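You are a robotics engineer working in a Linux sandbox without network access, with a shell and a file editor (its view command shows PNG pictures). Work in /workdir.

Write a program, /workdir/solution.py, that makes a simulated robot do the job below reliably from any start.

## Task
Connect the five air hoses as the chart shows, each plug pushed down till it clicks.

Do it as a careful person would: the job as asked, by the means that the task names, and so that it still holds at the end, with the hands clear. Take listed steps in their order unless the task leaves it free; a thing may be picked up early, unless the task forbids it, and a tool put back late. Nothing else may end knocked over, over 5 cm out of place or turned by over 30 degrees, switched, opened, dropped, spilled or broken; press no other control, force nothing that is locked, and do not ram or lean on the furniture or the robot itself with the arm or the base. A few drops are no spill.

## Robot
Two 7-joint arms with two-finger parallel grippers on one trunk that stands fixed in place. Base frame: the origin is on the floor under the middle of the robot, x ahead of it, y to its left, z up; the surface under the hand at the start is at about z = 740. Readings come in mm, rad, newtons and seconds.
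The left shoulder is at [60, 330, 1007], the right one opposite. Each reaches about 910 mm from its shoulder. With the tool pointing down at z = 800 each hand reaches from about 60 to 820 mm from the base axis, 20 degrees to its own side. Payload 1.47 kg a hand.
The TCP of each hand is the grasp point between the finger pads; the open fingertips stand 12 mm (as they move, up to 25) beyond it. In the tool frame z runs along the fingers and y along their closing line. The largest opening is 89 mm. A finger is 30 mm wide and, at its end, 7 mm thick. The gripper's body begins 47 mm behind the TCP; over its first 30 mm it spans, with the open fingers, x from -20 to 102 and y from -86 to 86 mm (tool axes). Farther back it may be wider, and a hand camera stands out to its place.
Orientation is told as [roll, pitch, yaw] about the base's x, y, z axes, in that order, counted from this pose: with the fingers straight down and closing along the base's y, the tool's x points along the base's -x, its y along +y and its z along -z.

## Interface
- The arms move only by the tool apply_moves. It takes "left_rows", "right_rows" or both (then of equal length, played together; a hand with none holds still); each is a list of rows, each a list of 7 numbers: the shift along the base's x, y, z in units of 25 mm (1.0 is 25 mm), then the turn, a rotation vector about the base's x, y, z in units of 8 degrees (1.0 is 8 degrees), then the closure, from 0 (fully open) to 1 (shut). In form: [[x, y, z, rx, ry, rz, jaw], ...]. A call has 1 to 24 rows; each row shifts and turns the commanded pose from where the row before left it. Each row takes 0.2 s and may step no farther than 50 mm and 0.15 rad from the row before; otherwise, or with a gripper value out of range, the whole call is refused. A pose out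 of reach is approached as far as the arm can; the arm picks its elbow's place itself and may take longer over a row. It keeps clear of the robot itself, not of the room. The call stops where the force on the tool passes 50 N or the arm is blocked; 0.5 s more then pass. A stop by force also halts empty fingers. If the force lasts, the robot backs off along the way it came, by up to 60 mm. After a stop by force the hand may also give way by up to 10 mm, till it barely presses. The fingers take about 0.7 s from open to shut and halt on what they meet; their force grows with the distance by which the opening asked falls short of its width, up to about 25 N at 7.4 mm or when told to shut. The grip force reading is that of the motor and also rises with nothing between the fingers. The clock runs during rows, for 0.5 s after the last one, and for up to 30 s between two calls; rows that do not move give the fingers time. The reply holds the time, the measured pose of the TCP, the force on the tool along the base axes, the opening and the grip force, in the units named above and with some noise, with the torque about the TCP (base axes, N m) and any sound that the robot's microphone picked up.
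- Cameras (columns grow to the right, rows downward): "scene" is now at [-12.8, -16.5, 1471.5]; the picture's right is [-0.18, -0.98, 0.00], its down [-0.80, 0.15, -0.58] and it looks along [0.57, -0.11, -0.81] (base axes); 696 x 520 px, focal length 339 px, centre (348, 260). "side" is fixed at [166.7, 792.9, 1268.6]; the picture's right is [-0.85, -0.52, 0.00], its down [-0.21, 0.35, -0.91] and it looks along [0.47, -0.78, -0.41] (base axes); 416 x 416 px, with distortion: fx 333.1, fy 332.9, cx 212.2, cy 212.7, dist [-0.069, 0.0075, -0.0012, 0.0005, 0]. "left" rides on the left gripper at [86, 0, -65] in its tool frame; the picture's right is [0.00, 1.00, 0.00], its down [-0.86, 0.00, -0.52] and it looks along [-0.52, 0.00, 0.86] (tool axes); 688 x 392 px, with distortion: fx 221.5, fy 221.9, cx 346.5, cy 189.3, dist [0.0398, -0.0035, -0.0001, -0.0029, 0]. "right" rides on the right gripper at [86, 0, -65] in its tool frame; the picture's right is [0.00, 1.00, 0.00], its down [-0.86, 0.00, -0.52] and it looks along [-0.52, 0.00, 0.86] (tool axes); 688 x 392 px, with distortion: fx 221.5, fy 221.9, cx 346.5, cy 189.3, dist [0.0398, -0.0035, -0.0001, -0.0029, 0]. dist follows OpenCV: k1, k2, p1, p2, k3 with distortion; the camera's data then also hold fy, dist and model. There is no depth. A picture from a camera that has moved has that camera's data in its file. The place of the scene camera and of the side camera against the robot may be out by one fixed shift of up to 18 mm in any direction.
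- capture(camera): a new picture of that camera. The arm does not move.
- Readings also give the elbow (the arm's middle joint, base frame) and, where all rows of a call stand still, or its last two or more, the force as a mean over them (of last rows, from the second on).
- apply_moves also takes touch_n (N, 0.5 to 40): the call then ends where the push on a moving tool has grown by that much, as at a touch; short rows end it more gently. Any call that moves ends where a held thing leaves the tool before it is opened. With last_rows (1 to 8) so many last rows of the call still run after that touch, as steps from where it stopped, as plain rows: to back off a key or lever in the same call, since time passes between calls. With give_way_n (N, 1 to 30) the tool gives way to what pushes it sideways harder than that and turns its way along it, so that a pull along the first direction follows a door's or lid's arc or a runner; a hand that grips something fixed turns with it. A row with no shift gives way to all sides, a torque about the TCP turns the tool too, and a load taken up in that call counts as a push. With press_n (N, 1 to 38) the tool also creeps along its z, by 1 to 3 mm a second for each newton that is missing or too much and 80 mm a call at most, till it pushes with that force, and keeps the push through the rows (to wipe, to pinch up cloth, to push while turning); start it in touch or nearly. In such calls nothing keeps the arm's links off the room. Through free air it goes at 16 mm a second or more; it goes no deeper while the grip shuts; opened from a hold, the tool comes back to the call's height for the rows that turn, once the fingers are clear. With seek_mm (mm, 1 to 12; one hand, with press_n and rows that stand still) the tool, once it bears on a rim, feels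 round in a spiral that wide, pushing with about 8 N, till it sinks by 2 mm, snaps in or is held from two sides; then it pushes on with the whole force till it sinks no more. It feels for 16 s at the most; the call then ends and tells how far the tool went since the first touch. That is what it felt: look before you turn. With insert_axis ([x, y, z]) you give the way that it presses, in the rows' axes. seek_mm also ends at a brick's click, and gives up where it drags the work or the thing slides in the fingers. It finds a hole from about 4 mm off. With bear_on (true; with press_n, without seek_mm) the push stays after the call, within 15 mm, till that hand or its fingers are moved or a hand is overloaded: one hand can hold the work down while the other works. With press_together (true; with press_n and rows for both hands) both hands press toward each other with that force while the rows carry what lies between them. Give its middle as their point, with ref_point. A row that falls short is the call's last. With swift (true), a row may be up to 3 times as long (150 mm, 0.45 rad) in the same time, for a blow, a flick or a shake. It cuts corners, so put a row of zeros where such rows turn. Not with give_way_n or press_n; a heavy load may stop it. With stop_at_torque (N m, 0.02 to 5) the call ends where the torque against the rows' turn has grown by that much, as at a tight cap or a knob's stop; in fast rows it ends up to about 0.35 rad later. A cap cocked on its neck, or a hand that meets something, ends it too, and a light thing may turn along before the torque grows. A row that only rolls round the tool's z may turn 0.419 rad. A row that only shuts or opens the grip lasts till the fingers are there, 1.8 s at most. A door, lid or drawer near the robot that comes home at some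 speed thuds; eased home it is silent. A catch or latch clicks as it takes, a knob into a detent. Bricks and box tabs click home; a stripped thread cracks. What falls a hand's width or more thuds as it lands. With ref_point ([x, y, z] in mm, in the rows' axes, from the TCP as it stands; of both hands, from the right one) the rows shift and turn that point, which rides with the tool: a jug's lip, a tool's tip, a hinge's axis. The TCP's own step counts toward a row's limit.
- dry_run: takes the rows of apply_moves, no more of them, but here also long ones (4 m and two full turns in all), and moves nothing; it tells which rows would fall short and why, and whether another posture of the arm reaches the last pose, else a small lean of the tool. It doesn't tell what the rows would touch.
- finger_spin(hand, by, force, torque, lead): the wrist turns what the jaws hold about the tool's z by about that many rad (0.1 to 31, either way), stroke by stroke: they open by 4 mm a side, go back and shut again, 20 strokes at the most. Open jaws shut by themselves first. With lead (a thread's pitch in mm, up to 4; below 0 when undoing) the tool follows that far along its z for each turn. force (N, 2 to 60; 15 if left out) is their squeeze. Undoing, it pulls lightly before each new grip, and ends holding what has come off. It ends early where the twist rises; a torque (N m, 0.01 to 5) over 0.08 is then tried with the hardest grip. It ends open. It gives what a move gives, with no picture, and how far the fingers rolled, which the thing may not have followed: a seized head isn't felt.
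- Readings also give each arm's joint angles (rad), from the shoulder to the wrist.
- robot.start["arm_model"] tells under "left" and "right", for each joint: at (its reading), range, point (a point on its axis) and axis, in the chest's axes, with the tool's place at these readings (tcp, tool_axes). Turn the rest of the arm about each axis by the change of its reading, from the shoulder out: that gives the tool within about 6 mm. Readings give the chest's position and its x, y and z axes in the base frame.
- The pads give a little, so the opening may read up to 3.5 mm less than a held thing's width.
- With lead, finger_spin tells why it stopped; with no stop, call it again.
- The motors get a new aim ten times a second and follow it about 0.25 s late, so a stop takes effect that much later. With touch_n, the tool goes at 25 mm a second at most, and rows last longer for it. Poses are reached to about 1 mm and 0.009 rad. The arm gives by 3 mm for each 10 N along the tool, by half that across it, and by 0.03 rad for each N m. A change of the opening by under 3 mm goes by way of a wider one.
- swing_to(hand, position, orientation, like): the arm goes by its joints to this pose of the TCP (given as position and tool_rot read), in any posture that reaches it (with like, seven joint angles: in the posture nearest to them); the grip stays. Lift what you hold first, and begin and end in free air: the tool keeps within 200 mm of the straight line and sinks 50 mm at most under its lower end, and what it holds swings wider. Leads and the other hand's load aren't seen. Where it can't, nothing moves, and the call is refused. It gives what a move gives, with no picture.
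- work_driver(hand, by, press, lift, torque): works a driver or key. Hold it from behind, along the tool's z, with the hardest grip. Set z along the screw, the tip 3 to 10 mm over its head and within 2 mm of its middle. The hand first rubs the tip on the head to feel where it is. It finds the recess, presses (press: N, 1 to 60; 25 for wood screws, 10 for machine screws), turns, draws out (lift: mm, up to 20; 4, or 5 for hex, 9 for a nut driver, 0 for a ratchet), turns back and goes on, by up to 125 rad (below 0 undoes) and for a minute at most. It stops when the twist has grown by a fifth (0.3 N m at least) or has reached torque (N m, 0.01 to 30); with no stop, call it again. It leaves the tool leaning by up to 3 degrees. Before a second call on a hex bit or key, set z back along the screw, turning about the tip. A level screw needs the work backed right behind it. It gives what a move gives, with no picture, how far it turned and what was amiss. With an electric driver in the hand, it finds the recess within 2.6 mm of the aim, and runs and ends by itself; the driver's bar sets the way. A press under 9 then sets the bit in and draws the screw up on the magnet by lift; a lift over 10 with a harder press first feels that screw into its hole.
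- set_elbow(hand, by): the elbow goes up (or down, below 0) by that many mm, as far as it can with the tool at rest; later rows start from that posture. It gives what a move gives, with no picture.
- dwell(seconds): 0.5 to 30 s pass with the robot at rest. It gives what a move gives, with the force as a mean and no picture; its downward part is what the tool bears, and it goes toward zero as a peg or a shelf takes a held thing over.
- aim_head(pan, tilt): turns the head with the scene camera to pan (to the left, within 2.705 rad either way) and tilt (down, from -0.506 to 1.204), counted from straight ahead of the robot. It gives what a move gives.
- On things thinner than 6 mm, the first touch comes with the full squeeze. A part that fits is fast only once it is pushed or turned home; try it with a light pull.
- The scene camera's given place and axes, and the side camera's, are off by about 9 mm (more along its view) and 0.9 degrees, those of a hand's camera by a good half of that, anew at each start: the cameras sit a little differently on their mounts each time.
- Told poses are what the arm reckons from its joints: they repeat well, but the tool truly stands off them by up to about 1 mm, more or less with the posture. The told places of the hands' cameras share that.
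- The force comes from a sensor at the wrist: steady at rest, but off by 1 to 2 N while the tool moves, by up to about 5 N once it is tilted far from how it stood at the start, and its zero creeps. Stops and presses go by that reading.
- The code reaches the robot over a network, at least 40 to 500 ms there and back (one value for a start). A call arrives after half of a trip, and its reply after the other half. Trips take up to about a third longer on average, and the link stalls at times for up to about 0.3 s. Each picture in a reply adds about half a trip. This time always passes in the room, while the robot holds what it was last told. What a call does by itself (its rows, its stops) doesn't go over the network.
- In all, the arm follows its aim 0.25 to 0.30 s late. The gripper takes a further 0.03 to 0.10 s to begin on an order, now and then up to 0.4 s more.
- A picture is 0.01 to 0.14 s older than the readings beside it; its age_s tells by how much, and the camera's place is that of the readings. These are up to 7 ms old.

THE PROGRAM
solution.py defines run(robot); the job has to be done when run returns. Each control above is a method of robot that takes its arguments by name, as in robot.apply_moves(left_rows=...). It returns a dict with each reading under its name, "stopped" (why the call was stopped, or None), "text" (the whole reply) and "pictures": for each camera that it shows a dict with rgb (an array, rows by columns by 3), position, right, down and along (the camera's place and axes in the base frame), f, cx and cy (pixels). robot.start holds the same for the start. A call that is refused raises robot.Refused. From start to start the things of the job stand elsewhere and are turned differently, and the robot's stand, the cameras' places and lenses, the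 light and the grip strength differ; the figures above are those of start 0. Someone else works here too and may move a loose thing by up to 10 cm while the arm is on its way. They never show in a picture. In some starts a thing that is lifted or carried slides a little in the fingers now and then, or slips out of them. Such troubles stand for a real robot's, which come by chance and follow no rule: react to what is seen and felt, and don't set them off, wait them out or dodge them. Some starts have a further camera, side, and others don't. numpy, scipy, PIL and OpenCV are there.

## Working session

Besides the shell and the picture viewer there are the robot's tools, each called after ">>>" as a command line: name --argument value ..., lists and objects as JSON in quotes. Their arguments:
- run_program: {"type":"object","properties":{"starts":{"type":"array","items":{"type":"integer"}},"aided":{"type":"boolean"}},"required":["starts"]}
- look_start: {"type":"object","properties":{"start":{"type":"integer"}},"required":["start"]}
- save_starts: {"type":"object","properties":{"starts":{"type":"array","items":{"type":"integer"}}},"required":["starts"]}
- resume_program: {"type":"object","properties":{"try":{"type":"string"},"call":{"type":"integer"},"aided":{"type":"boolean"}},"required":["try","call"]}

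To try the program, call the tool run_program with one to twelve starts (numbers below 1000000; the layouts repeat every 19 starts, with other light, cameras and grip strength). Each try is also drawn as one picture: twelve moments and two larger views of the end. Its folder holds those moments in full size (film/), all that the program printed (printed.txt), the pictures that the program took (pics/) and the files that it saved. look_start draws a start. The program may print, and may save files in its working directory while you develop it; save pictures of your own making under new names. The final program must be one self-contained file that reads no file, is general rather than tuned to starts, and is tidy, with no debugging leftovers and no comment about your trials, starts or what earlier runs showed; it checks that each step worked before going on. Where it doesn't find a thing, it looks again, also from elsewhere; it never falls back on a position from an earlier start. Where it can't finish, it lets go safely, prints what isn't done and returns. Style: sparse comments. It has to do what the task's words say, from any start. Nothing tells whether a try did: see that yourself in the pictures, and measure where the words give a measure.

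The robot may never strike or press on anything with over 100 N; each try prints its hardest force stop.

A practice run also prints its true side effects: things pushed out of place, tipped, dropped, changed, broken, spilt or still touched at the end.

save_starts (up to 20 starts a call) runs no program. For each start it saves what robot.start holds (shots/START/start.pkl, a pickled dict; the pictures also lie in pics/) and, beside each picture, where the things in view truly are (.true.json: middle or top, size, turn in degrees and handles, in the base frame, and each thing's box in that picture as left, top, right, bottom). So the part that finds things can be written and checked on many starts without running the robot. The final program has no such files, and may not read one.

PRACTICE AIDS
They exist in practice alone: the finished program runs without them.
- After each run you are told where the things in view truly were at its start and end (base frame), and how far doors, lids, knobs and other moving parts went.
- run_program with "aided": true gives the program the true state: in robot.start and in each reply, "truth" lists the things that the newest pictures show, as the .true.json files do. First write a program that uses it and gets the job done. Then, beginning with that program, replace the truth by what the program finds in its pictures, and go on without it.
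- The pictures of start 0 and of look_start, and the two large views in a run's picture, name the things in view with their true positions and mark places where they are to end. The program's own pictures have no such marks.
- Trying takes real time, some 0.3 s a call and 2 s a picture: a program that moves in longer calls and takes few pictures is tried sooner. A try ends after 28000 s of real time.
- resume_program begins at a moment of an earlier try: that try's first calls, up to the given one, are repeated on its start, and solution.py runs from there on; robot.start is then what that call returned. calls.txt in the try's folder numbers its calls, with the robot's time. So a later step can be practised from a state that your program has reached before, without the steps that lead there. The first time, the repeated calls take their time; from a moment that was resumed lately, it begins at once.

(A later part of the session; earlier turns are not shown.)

View /workdir/v/a.png

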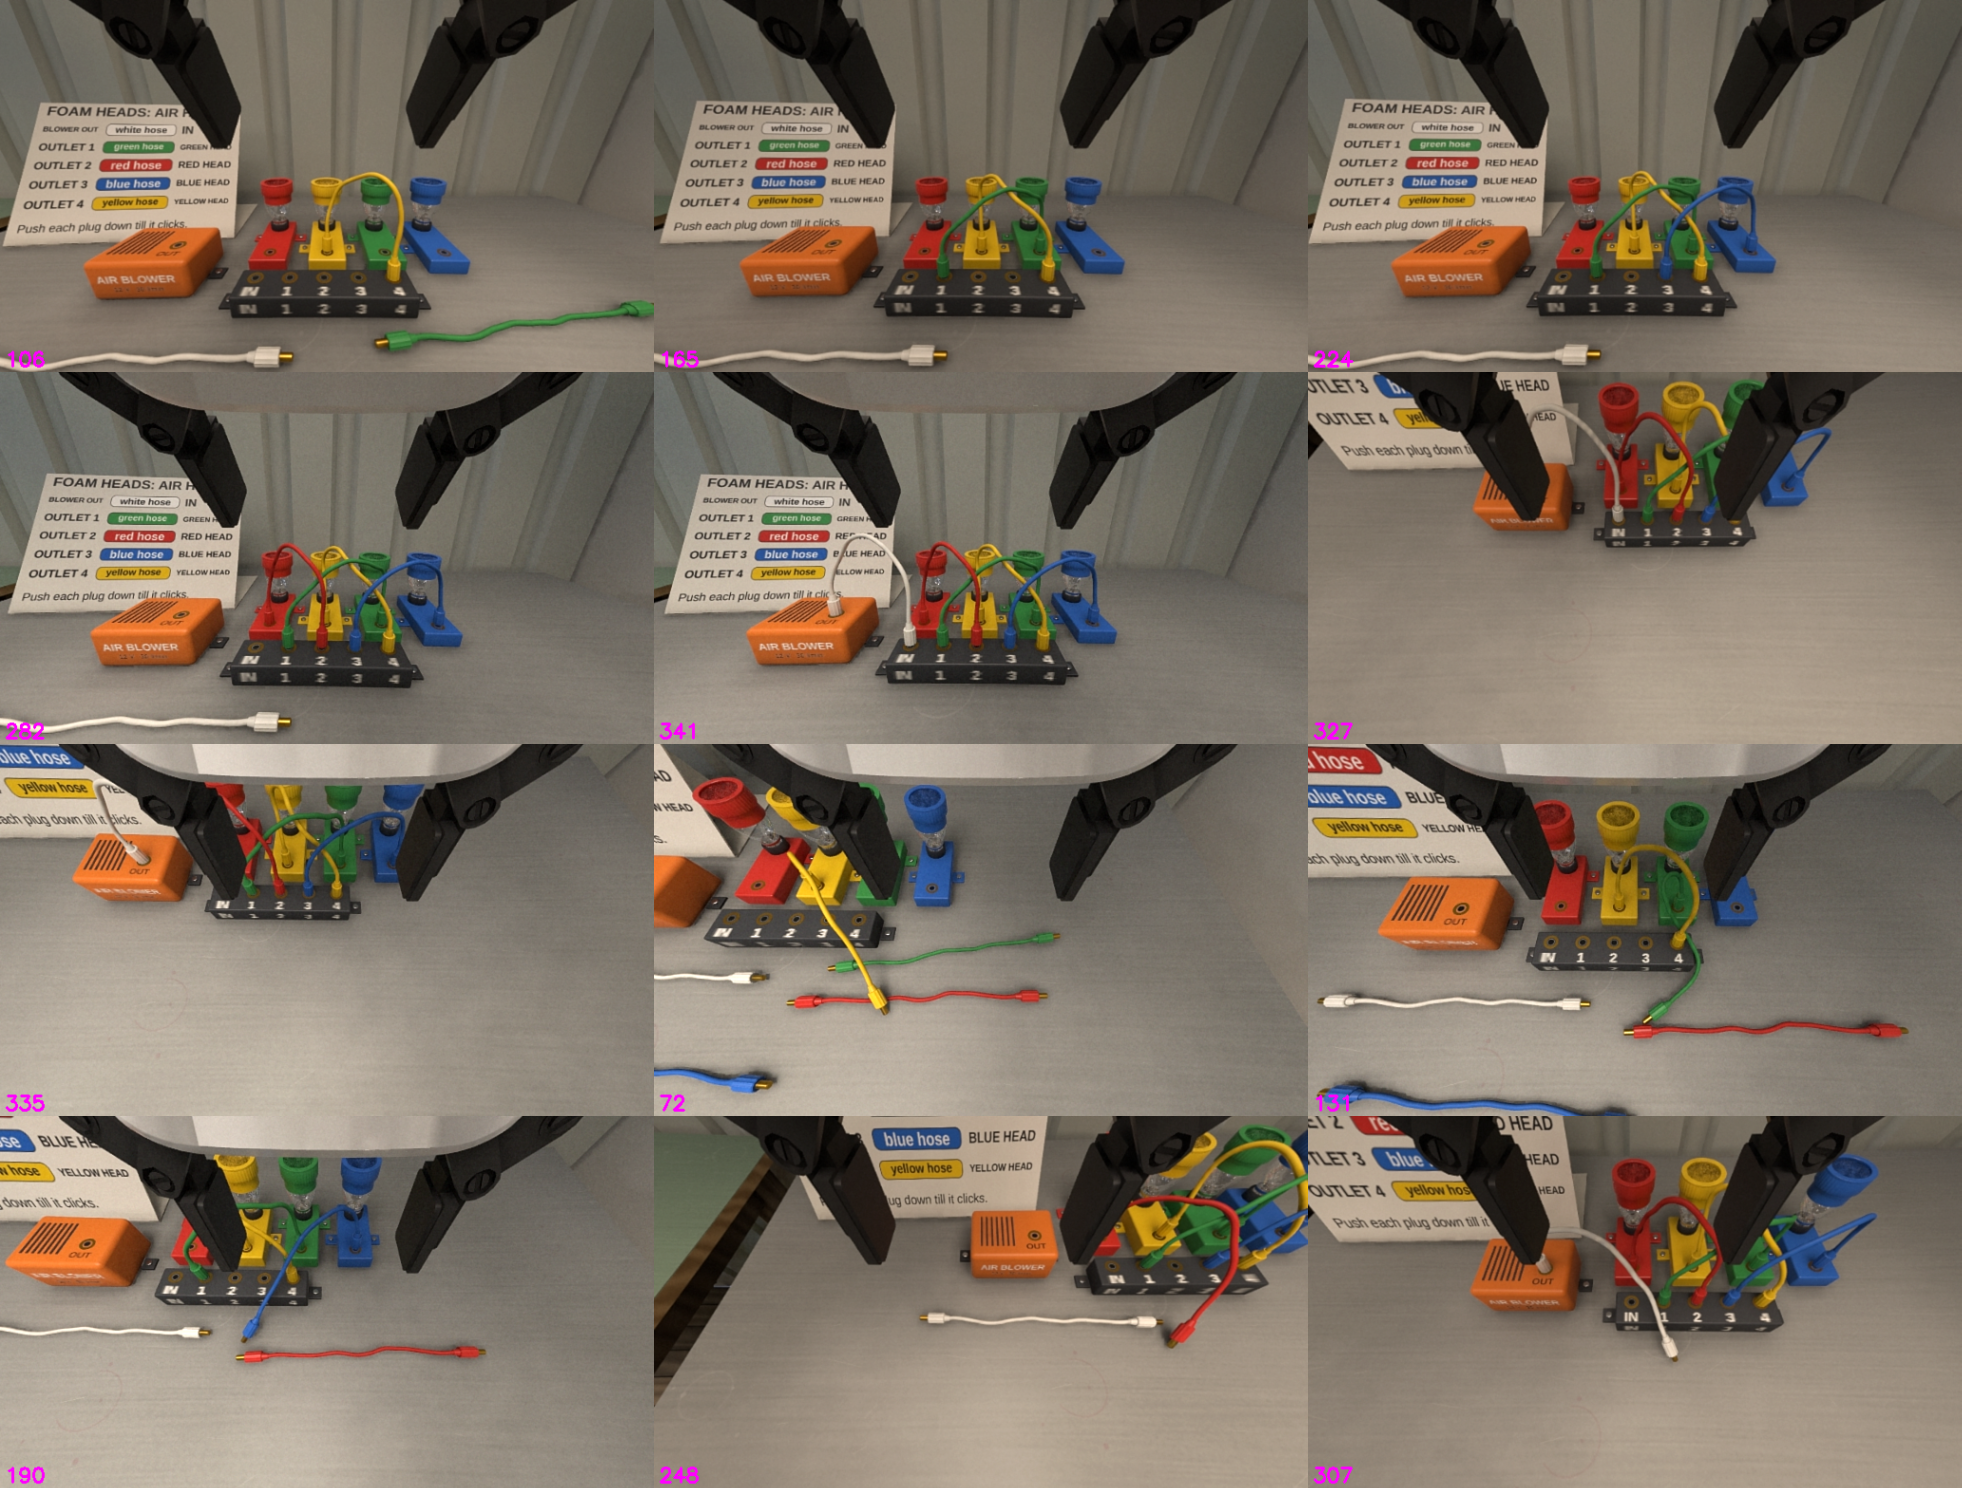

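```bash
cd /workdir && ls && cat build.sh && cat src/a_head.py src/b_kin.py src/c_grip.py src/d_view.py
```

```text
__pycache__
base.py
build.sh
dbg.py
geo.py
k.py
mont.py
pics
probe.py
runs
shots
show.py
solution.py
src
start0
t1.py
v
#!/bin/bash
cd /workdir
python3 - <<'P'
import glob
open('k.py','w').write('\n\n'.join(open(f).read().strip('\n')+'\n' for f in sorted(glob.glob('src/*.py'))))
P
if [ "$1" = final ]; then cp k.py solution.py; else cat k.py dbg.py > solution.py; fi
python3 -m py_compile solution.py
"""Connect the five air hoses as the chart shows.

A plug is taken with the hand leaning along it, so that a quarter turn stands it pin-down
over its socket. Lengths are in mm; poses are (position, rotation matrix) in the base frame.
"""
import itertools

import cv2
import numpy as np
from scipy import ndimage, optimize
from scipy.spatial.transform import Rotation

X, Y, Z = np.eye(3)
DOWN = np.diag([-1.0, 1.0, -1.0])
SIDE = {"left": 1.0, "right": -1.0}


class Trouble(Exception):
    """A step did not work."""


def unit(v):
    v = np.asarray(v, float)
    return v / np.linalg.norm(v, axis=-1, keepdims=True)


def norm(v):
    return np.linalg.norm(v, axis=-1)


def spin(rotvec):
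    return cv2.Rodrigues(np.asarray(rotvec, float))[0]


def turn(axis, degrees):
    return spin(unit(axis) * np.radians(degrees))


def between(R_from, R_to):
    return Rotation.from_matrix(R_to @ R_from.T).as_rotvec()


def bearing(degrees):
    return turn(Z, degrees) @ X


def heading(v):
    return np.degrees(np.arctan2(v[1], v[0]))


def wrap(degrees):
    return (degrees + 180) % 360 - 180


def angle(a, b):
    return np.degrees(np.arccos(np.clip(unit(a) @ unit(b), -1, 1)))


def attitude(yaw, pitch):
    return turn(Z, yaw) @ turn(Y, pitch) @ DOWN
class Kinematics:
    """One arm's chain of joints, to judge beforehand what it can reach."""

    def __init__(self, start, hand):
        model = start["arm_model"][hand]
        chest, axes = np.array(start["chest position"]), np.array(start["chest axes"])
        self.at = np.array(model["at"])
        self.low, self.high = np.array(model["range"]).T
        self.points = chest + np.array(model["point"]) @ axes
        self.axes = unit(np.array(model["axis"]) @ axes)
        self.tcp = chest + np.array(model["tcp"]) @ axes
        self.tool = (np.array(model["tool_axes"]) @ axes).T
        self.shoulder, self.side = self.points[0], SIDE[hand]
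        self.low[3] = 0.5

    def forward(self, q):
        R, t = np.eye(3), np.zeros(3)
        points, axes = np.empty((7, 3)), np.empty((7, 3))
        for i in range(7):
            points[i], axes[i] = R @ self.points[i] + t, R @ self.axes[i]
            R = R @ spin(self.axes[i] * (q[i] - self.at[i]))
            t = points[i] - R @ self.points[i]
        return R @ self.tcp + t, R @ self.tool, points, axes

    def solve(self, p, R, q, steps=40, margin=0.06):
        """Joint angles near q that give the pose with the elbow high, or None."""
        q = np.array(q, float)
        low, high = self.low + margin, self.high - margin
        for i in range(steps):
            at, R_at, points, axes = self.forward(q)
            error = np.r_[(p - at) / 300, cv2.Rodrigues(R @ R_at.T)[0].ravel()]
            size = norm(error)
            if size < 0.003 and i >= steps // 3:
                return q
            J = np.r_[np.cross(axes, at - points).T / 300, axes.T]
            lift = np.zeros(7)
            if i < steps // 3:
                lift[:3] = np.cross(axes[:3], points[3] - points[:3])[:, 2] / 400
            error *= min(1, 0.5 / max(size, 1e-9))
            for _ in range(2):
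                step = lift + J.T @ np.linalg.solve(J @ J.T + 4e-4 * np.eye(6), error - J @ lift)
                stuck = ((q <= low) & (step < 0)) | ((q >= high) & (step > 0))
                if not stuck.any():
                    break
                J[:, stuck], lift[stuck] = 0, 0
            q = np.clip(q + step * min(1, 0.6 / max(abs(step).max(), 1e-9)), low, high)
        return None

    def postures(self, p, R):
        """The ways of reaching a pose, with the wrist wound one way or the other."""
        swing = -self.side * np.radians(heading(p - 150 * R[:, 2] - self.shoulder))
        found = []
        for wind in (-2, 2):
            q = self.solve(p, R, [swing, 0.3, 0, 1.7, 0, 1.4, wind], 30)
            if q is not None and all(norm(q - other) > 1.5 for other in found):
                found.append(q)
        return found

    def follow(self, poses, q):
        for p, R in poses:
            q_next = self.solve(p, R, q, 9)
            if q_next is None or abs(q_next - q).max() > 1.6:
                return None
            q = q_next
        return q
def fingertip(width):
    return np.interp(width, [0, 18, 36, 53, 72, 89], [24.2, 25.2, 24.7, 22.4, 18.0, 12.0])


def gripper_boxes(width):
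    """The hand as boxes (low corner, high corner) in the tool frame; the fingers come first."""
    y, z = width / 2, fingertip(width)
    finger = [((-15, y, z - 16), (15, y + 7, z)),
              ((-15, y, z - 38), (15, y + 12, z - 16)),
              ((-16, y + 2, z - 58), (16, y + 21, z - 38)),
              ((-15, y + 4, z - 72), (15, y + 32, z - 52)),
              ((-8, 20, -95), (8, 50 + 0.4 * width, -45))]
    mirrored = [((a[0], -b[1], a[2]), (b[0], -a[1], b[2])) for a, b in finger]
    body = [((-22, -42, -80), (28, 42, -47)),
            ((-34, -48, -150), (36, 48, -80)),
            ((-55, -16, -120), (-30, 16, -80)),
            ((36, -7, -125), (62, 7, -95)),
            ((58, -7, -105), (82, 7, -78)),
            ((72, -16, -96), (112, 16, -54)),
            ((-45, -45, -290), (45, 45, -150))]
    return np.array(finger + mirrored + body, float)


def corners(box):
    return np.array(list(itertools.product(*np.transpose(box))))


def box_distance(points, boxes):
    """Signed distance of each point from the nearest box."""
    q = abs(points[:, None] - boxes.mean(1)) - (boxes[:, 1] - boxes[:, 0]) / 2
    return (norm(np.maximum(q, 0)) + np.minimum(q.max(-1), 0)).min(1)


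def skin(boxes, step):
    points = []
    for low, high in boxes:
        lines = [np.linspace(a, b, int(np.ceil((b - a) / step)) + 1) for a, b in zip(low, high)]
        grid = np.array(list(itertools.product(*lines)))
        points.append(grid[((grid == low) | (grid == high)).sum(1) >= 2])
    return np.concatenate(points)


GAPE = 27.0
HAND = gripper_boxes(GAPE)
HAND_SKIN = skin(HAND, 20)
TABLE = 740.0
HUES = {"red": (0, 13), "orange": (22, 8), "yellow": (44, 17), "green": (135, 42), "blue": (216, 26)}


def ramp(v, zero, one):
    return np.clip((v - zero) / (one - zero), 0, 1)


class View:
    """A picture with its camera; mount is the shift and turn by which the told camera is off."""

    def __init__(self, picture, mount, hand=None, tool=None, width=None):
        self.rgb = np.asarray(picture["rgb"], np.float32)
        self.focal = np.array([picture["f"], picture.get("fy", picture["f"])])
        self.centre = np.array([picture["cx"], picture["cy"]])
        self.dist = np.array(picture.get("dist", np.zeros(5)), float)
        self.told = np.array(picture["position"], float)
        self.told_axes = np.array([picture["right"], picture["down"], picture["along"]]).T
        self.hand, self.tool, self.width = hand, tool, width
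        self.correct(mount)

    def correct(self, mount):
        self.eye = self.told + self.told_axes @ mount[:3]
        self.axes = self.told_axes @ spin(mount[3:6])
        self.maps = {}

    def project(self, points):
        c = (np.asarray(points, float) - self.eye) @ self.axes
        depth = np.maximum(c[..., 2], norm(c[..., :2]) / 2.2 + 1e-6)
        x, y = c[..., 0] / depth, c[..., 1] / depth
        k1, k2, p1, p2, k3 = self.dist
        r = x * x + y * y
        gain = 1 + r * (k1 + r * (k2 + r * k3))
        return np.stack([x * gain + 2 * p1 * x * y + p2 * (r + 2 * x * x),
                         y * gain + 2 * p2 * x * y + p1 * (r + 2 * y * y)], -1) * self.focal + self.centre

    def rays(self, pixels):
        flat = (np.reshape(pixels, (-1, 1, 2)) - self.centre) / self.focal
        flat = cv2.undistortPoints(flat, np.eye(3), self.dist).reshape(-1, 2)
        return unit(np.c_[flat, np.ones(len(flat))] @ self.axes.T)

    def on_level(self, pixels, z):
        rays = self.rays(pixels)
        return self.eye + rays * ((z - self.eye[2]) / np.minimum(rays[:, 2], -1e-3))[:, None]

    @staticmethod
    def read(image, pixels):
        pixels = np.asarray(pixels, np.float32)
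        flat = pixels.reshape(-1, 2)
        padded = np.r_[flat, np.zeros((256 - len(flat) % 256, 2), np.float32)].reshape(-1, 256, 2)
        values = cv2.remap(image, padded, None, cv2.INTER_LINEAR)
        return values.reshape(-1, *image.shape[2:])[:len(flat)].reshape(pixels.shape[:-1] + image.shape[2:])

    def at(self, name, points):
        return self.read(self[name], self.project(points))

    def __getitem__(self, name):
        if name not in self.maps:
            made = self._coloured(name) if name in HUES else getattr(self, "_" + name)()
            self.maps[name] = made.astype(np.float32)
        return self.maps[name]

    def outline(self, solids):
        mask = np.zeros(self.rgb.shape[:2], np.uint8)
        for points in solids:
            cv2.fillConvexPoly(mask, cv2.convexHull(np.rint(self.project(points)).astype(np.int32)), 1)
        return mask

    def _clear(self):
        """Where the camera's own hand does not hide the room."""
        if self.tool is None:
            return np.ones(self.rgb.shape[:2])
        p, R = self.tool
        return 1 - self.outline(p + corners(box) @ R.T for box in gripper_boxes(self.width)[:11])

    def _balanced(self):
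        """The picture scaled so that the grey surroundings come out at 1."""
        smooth = cv2.GaussianBlur(self.rgb, (0, 0), 0.6)
        some = smooth[::4, ::4][self["clear"][::4, ::4] > 0]
        top = some.max(1)
        grey = some[(top > 40) & (some.min(1) > 0.62 * top)]
        if len(grey) < 100:
            return smooth / 110
        level = grey.mean(1, keepdims=True)
        return smooth / (np.median(grey / level, 0) * np.median(level))

    def _hsv(self):
        return cv2.cvtColor(self["balanced"], cv2.COLOR_RGB2HSV)

    def _coloured(self, name):
        hue, saturation, value = cv2.split(self["hsv"])
        middle, spread = HUES[name]
        return (ramp(abs(wrap(hue - middle)), spread + 3, spread - 3) * ramp(saturation, 0.2, 0.55)
                * ramp(saturation * value, 0.05, 0.12))

    def _white(self):
        level = self["balanced"].min(2)
        filled = cv2.morphologyEx(level, cv2.MORPH_CLOSE, np.ones((5, 5)))
        around = cv2.morphologyEx(filled, cv2.MORPH_OPEN, cv2.getStructuringElement(cv2.MORPH_ELLIPSE, (43, 43)))
        return ramp(level / np.maximum(around, 0.4), 1.08, 1.33) * ramp(self["hsv"][..., 1], 0.3, 0.2)

    def _dark(self):
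        return ramp(self["hsv"][..., 2], 0.8, 0.55)
```

```bash
cd /workdir && cat src/e_sock.py src/f_plug.py
```

```text
OUTLETS = ["IN", "1", "2", "3", "4"]
HEADS = ["red", "yellow", "green", "blue"]
OUTLET_PITCH = 46.0
MANIFOLD_TOP, HEAD_TOP, BLOWER_TOP = TABLE + 33, TABLE + 27, TABLE + 61


def level_grid(middle, half_x, half_y, z, step):
    x, y = np.meshgrid(np.arange(-half_x, half_x + step / 2, step),
                       np.arange(-half_y, half_y + step / 2, step), indexing="ij")
    return np.stack([x + middle[0], y + middle[1], np.full(x.shape, z)], -1)


def merged(views, name, grid):
    seen = sum(v.at("clear", grid) for v in views)
    return sum(v.at(name, grid) * v.at("clear", grid) for v in views) / np.maximum(seen, 0.5)


def ring_mean(image, inner, outer, step):
    r = norm(level_grid((0, 0), 18, 18, 0, step))
    kernel = ((r >= inner) & (r <= outer)).astype(np.float32)
    return cv2.filter2D(image, -1, kernel / kernel.sum(), borderType=cv2.BORDER_CONSTANT)


def find_manifold(views):
    """The row of five brass rings on a dark bar, from left to right, or None."""
    step = 3.0
    grid = level_grid((620, 0), 300, 600, MANIFOLD_TOP, step)
    rings = 0
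    for v in views:
        clear = v.at("clear", grid)
        brass = v.at("yellow", grid) * clear
        spot = ring_mean(brass, 0, 11, step) - 2 * ring_mean(brass, 16, 19, step)
        rings = rings + np.clip(spot, 0, 0.3) * ring_mean(v.at("dark", grid) * clear, 13, 19, step)
    rings = np.sqrt(np.maximum(cv2.GaussianBlur(rings, (0, 0), 1.5), 0))
    best, row = 0.12, None
    for yaw in range(-40, 41, 2):
        offsets = np.outer([2, 1, 0, -1, -2], bearing(90 + yaw) * OUTLET_PITCH)
        score = np.mean([ndimage.shift(rings, -o[:2] / step, order=1) for o in offsets], 0)
        if score.max() > best:
            best, row = score.max(), grid.reshape(-1, 3)[score.argmax()] + offsets
    return row


def find_socket(view, colour, middle, z):
    """The dark hole amid a top face of that colour, or None."""
    step = 1.5
    grid = level_grid(middle, 150, 360, z, step)
    value = view.at("hsv", grid)[..., 2]
    face = ring_mean(value, 12, 16, step)
    uneven = np.sqrt(np.maximum(ring_mean(value ** 2, 12, 16, step) - face ** 2, 0))
    score = (face - ring_mean(value, 0, 4, step) - 1.5 * uneven) / np.maximum(face, 0.2)
    score *= ramp(ring_mean(view.at(colour, grid) * view.at("clear", grid), 12, 16, step), 0.6, 0.85)
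    return grid.reshape(-1, 3)[score.argmax()] if score.max() > 0.2 else None


def centre_ring(view, guess, search):
    """The point near guess about which the picture is symmetric like a socket, or None."""
    patch = level_grid((0, 0), 12, 12, 0, 1.0).reshape(-1, 3)
    patch = patch[norm(patch) <= 12.5]
    radius = norm(patch)

    def lopsided(places):
        seen = view.at("balanced", places[:, None] + patch)
        seen = seen - seen.mean(1, keepdims=True)
        score = ((seen - seen[:, ::-1]) ** 2).sum((1, 2)) / (2 * (seen ** 2).sum((1, 2)) + 1e-6)
        brass = seen[:, (radius > 7) & (radius < 10), 0].mean(1) - seen[:, radius < 3, 0].mean(1)
        return score + (brass < 0.1)

    place = np.asarray(guess, float)
    for half, step in ((search, 1.0), (0.9, 0.3), (0.2, 0.1)):
        places = level_grid(place, half, half, place[2], step).reshape(-1, 3)
        score = lopsided(places)
        place = places[score.argmin()]
    return place if score.min() < 0.2 and view.at("clear", place + patch).min() > 0.9 else None


def adjust(sockets, sightings):
    """The sockets' places and both hand cameras' mounts that best explain the sightings."""
    names = list(sockets)
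    views = {v for _, v, _ in sightings}
    spread = np.tile([6, 6, 10, 0.01, 0.01, 0.01], 2)
    first = np.ravel([sockets[n] for n in names])

    def unpack(x):
        return dict(zip(SIDE, (x[:12] * spread).reshape(2, 6))), dict(zip(names, (first + x[12:]).reshape(-1, 3)))

    def misses(x):
        mounts, places = unpack(x)
        for view in views:
            view.correct(mounts[view.hand])
        return np.array([(v.project(places[n]) - px) * ((places[n] - v.eye) @ v.axes[:, 2]) / v.focal
                         for n, v, px in sightings])

    fit = optimize.least_squares(lambda x: np.r_[misses(x).ravel(), 0.5 * x[:12], 0.02 * x[12:]],
                                 np.zeros(12 + len(first)), loss="cauchy")
    return (*unpack(fit.x), norm(misses(fit.x)))


def calibrate(views, middle):
    """Mounts and sockets: first by the sockets that a colour tells apart, then by all ten."""
    found = {}
    for name, colour, z in [(c, c, HEAD_TOP) for c in HEADS] + [("blower", "orange", BLOWER_TOP)]:
        for view in views:
            guess = find_socket(view, colour, middle, z)
            place = None if guess is None else centre_ring(view, guess, 3)
            if place is not None:
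                found.setdefault(name, []).append((view, place))
    sockets = {n: np.median([p for _, p in seen], 0) for n, seen in found.items() if len(seen) >= 3}
    if len(sockets) < 5:
        raise Trouble("the sockets of the heads and the blower were not all found")
    _, sockets, _ = adjust(sockets, [(n, v, v.project(p)) for n in sockets for v, p in found[n]
                                     if norm(p - sockets[n]) < 45])
    row = find_manifold(views)
    if row is None:
        raise Trouble("the manifold was not found")
    sockets.update(zip(OUTLETS, row))
    for search in (8, 2):
        places = [(n, v, centre_ring(v, sockets[n], search)) for n in sockets for v in views]
        sightings = [(n, v, v.project(p)) for n, v, p in places if p is not None]
        mounts, sockets, misses = adjust(sockets, sightings)
    good = [key for (n, v, _), miss in zip(sightings, misses) if miss < 1.5 for key in (n, v.hand)]
    if min(map(good.count, sockets)) < 3 or min(map(good.count, SIDE)) < 15:
        raise Trouble("the sockets were not seen well enough")
    return mounts, sockets
COLOURS = HEADS + ["white"]
# Stretches along a plug's axis from the middle of its body, as (from, radius, to, radius).
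PIN, BODY, COLLAR, STUB = (12, 3.7, 25, 3.4), (-12, 7.9, 12, 7.9), (-20, 3.8, -12, 5.5), (-33, 3.0, -20, 3.0)
CIRCLE = np.array([[np.cos(t), np.sin(t)] for t in np.linspace(0, 2 * np.pi, 16, endpoint=False)])


class Plug:
    """The middle of a plug's body, the way its pin points, and how well that matches the pictures."""

    def __init__(self, middle, axis, match=0.0):
        self.middle, self.axis, self.match = np.array(middle, float), unit(axis), match

    def across(self):
        side = unit(np.cross(Z if abs(self.axis[2]) < 0.95 else X, self.axis))
        return np.array([side, np.cross(self.axis, side)])

    def solid(self, part, grow=0.0):
        ring = CIRCLE @ self.across()
        return self.middle + np.r_[(part[0] - grow) * self.axis + (part[1] + grow) * ring,
                                   (part[2] + grow) * self.axis + (part[3] + grow) * ring]

    def lowest(self):
        return np.r_[self.solid(PIN), self.solid(BODY)][:, 2].min()

    def nudged(self, x):
        return Plug(self.middle + x[:3], self.axis + x[3:] @ self.across() / 20)


def plug_layers(view, colour):
    """Per pixel: looks like the hose, looks like brass, and is not hidden by anything else."""
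    if ("plug", colour) not in view.maps:
        others = sum(view[c] for c in COLOURS if c not in (colour, "yellow"))
        free = view["clear"] * (1 - cv2.dilate(np.clip(others, 0, 1), None))
        view.maps["plug", colour] = np.dstack([view[colour], view["yellow"], free])
    return view.maps["plug", colour]


class Window:
    """The part of one picture around a plug, to compare with a drawing of it."""

    def __init__(self, view, colour, plug):
        self.view, self.alike = view, colour == "yellow"
        near = view.outline([plug.solid((-20, 8, 24, 6), 7)])
        x, y, w, h = cv2.boundingRect(near)
        self.origin, self.size = np.array([x, y]), (w, h)
        layers = plug_layers(view, colour)[y:y + h, x:x + w]
        self.seen = layers[..., :2].copy()
        body = view.outline([plug.solid(BODY)])[y:y + h, x:x + w] > 0
        if colour == "white" and body.any():
            level = view["balanced"][y:y + h, x:x + w].min(2)
            self.seen[..., 0] *= ramp(level / (np.percentile(level[body], 75) + 1e-3), 0.5, 0.68)
        front = view.outline([plug.solid(PIN, 6)])
        self.weight = np.dstack([near, near * front * (not self.alike)])[y:y + h, x:x + w] * layers[..., 2:]
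        self.useful = view.at("clear", plug.middle + np.outer([-14, -7, 0, 7, 14, 22], plug.axis)).mean() > 0.8

    def draw(self, plug):
        w, h = self.size
        body, pin = np.zeros((2, 4 * h, 4 * w), np.uint8)
        for part in (PIN, BODY, COLLAR, STUB):
            pixels = ((self.view.project(plug.solid(part)) - self.origin + 0.5) * 4 - 0.5) * 16
            cv2.fillConvexPoly(pin if part is PIN and not self.alike else body,
                               cv2.convexHull(np.rint(pixels).astype(np.int32)), 255, cv2.LINE_8, 4)
        if (self.view.eye - plug.middle) @ plug.axis > PIN[0]:
            body = cv2.subtract(body, pin)
        else:
            pin = cv2.subtract(pin, body)
        small = cv2.resize(cv2.merge([body, pin]), self.size, interpolation=cv2.INTER_AREA)
        return cv2.GaussianBlur(small / np.float32(255), (0, 0), 0.7)

    def difference(self, plug, blur):
        return cv2.GaussianBlur((self.draw(plug) - self.seen) * self.weight, (0, 0), blur).ravel()

    def match(self, plug):
        drawn, seen = self.draw(plug) * self.weight, self.seen * self.weight
        return 2 * (drawn * seen).sum() / ((drawn ** 2).sum() + (seen ** 2).sum() + 1)


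def fit_plug(views, colour, plug, prior=None):
    """Move a guessed plug till its outline fits in all views."""
    first = plug

    def resting(p):
        gap = p.lowest() - TABLE
        return [2 * min(gap, 0) + 1.5 * np.tanh(gap / 2), *(0.03 * (p.middle - first.middle)), *(p.axis - first.axis)]

    for blur in (2.0, 1.0, 0.7):
        windows = [w for w in (Window(v, colour, plug) for v in views) if w.useful]
        if not windows:
            return Plug(plug.middle, plug.axis)

        def residual(p):
            return np.concatenate([w.difference(p, blur) for w in windows] + [(prior or resting)(p)])

        r = residual(plug)
        for _ in range(4):
            J = np.transpose([residual(plug.nudged(d)) - residual(plug.nudged(-d)) for d in 0.7 * np.eye(5)]) / 1.4
            step = -np.linalg.solve(J.T @ J + 0.01 * np.eye(5), J.T @ r)
            trials = [plug.nudged(step * k * min(1, 6 / (norm(step) + 1e-9))) for k in (0, 0.4, 1)]
            plug, r = min(((p, residual(p)) for p in trials), key=lambda t: t[1] @ t[1])
            if norm(step) < 0.1 or plug is trials[0]:
                break
    plug.match = np.mean([w.match(plug) for w in windows])
    return plug


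def likely_axis(views, colour, middle):
    """The way a plug at middle would point, by a few telling spots around it."""
    axes = np.array([turn(Z, h) @ turn(Y, dip) @ X for dip in (0, 18, 40, 70, -20) for h in range(0, 360, 10)])
    spots = [(s, w, 0, 1.0) for s in (-8, 0, 8) for w in (-5, 5)] + [(s, 0, 0, 1.0) for s in (-17, -24, -31)]
    spots += [(s, w, 0, -0.7) for s, v in ((-20, 9), (-6, 12), (6, 12), (18, 8)) for w in (-v, v)]
    spots += [(16, 0, 1, 1.5), (20, 0, 1, 1.5), (31, 0, 0, -1.5), (37, 0, 0, -1.0)]
    along, aside, layer, weight = np.transpose(spots)
    score = 0
    for view in views:
        side = unit(np.cross(axes, view.eye - middle))
        points = middle + axes[:, None] * along[:, None] + side[:, None] * aside[:, None]
        seen = view.read(plug_layers(view, colour), view.project(points))
        score = score + ((np.where(layer > 0, seen[..., 1], seen[..., 0]) - 0.5) * seen[..., 2]) @ weight
    score = score / len(views) - abs(axes[:, 2])
    return Plug(middle, axes[score.argmax()], score.max())


def find_plugs(views, colour, middle, half_x, half_y, allowed=None, most=2):
    """The plugs of one colour about middle, the best match first."""
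    step, grids, blobs = 2.5, [], []
    for height in (8, 14, 21, 29, 38, 50, 66):
        grid = level_grid(middle, half_x, half_y, TABLE + height, step)
        seen = [v.read(plug_layers(v, colour), v.project(grid)) for v in views]
        paint = sum(s[..., 0] * s[..., 2] for s in seen) / np.maximum(sum(s[..., 2] for s in seen), 0.7)
        grids.append(grid)
        blobs.append(ring_mean(paint ** 2, 0, 8, step) - ring_mean(paint, 15, 19, step) - height / 400)
    grids, blobs = np.array(grids), np.array(blobs)
    peaks = (blobs == ndimage.maximum_filter(blobs, (3, 7, 7))) & (blobs > 0.3)
    places = [p for p in grids[peaks][np.argsort(-blobs[peaks])] if allowed is None or allowed(p)]
    guesses = sorted((likely_axis(views, colour, p) for p in places[:20]), key=lambda p: -p.match)
    tried, plugs = [], []
    for guess in guesses:
        if len(tried) < most + 2 and all(norm(guess.middle - p.middle) > 14 for p in tried):
            tried.append(fit_plug(views, colour, guess))
    for plug in sorted(tried, key=lambda p: -p.match):
        if plug.match > 0.8 and all(norm(plug.middle - p.middle) > 25 for p in plugs):
            plugs.append(plug)
    return plugs[:most]
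```

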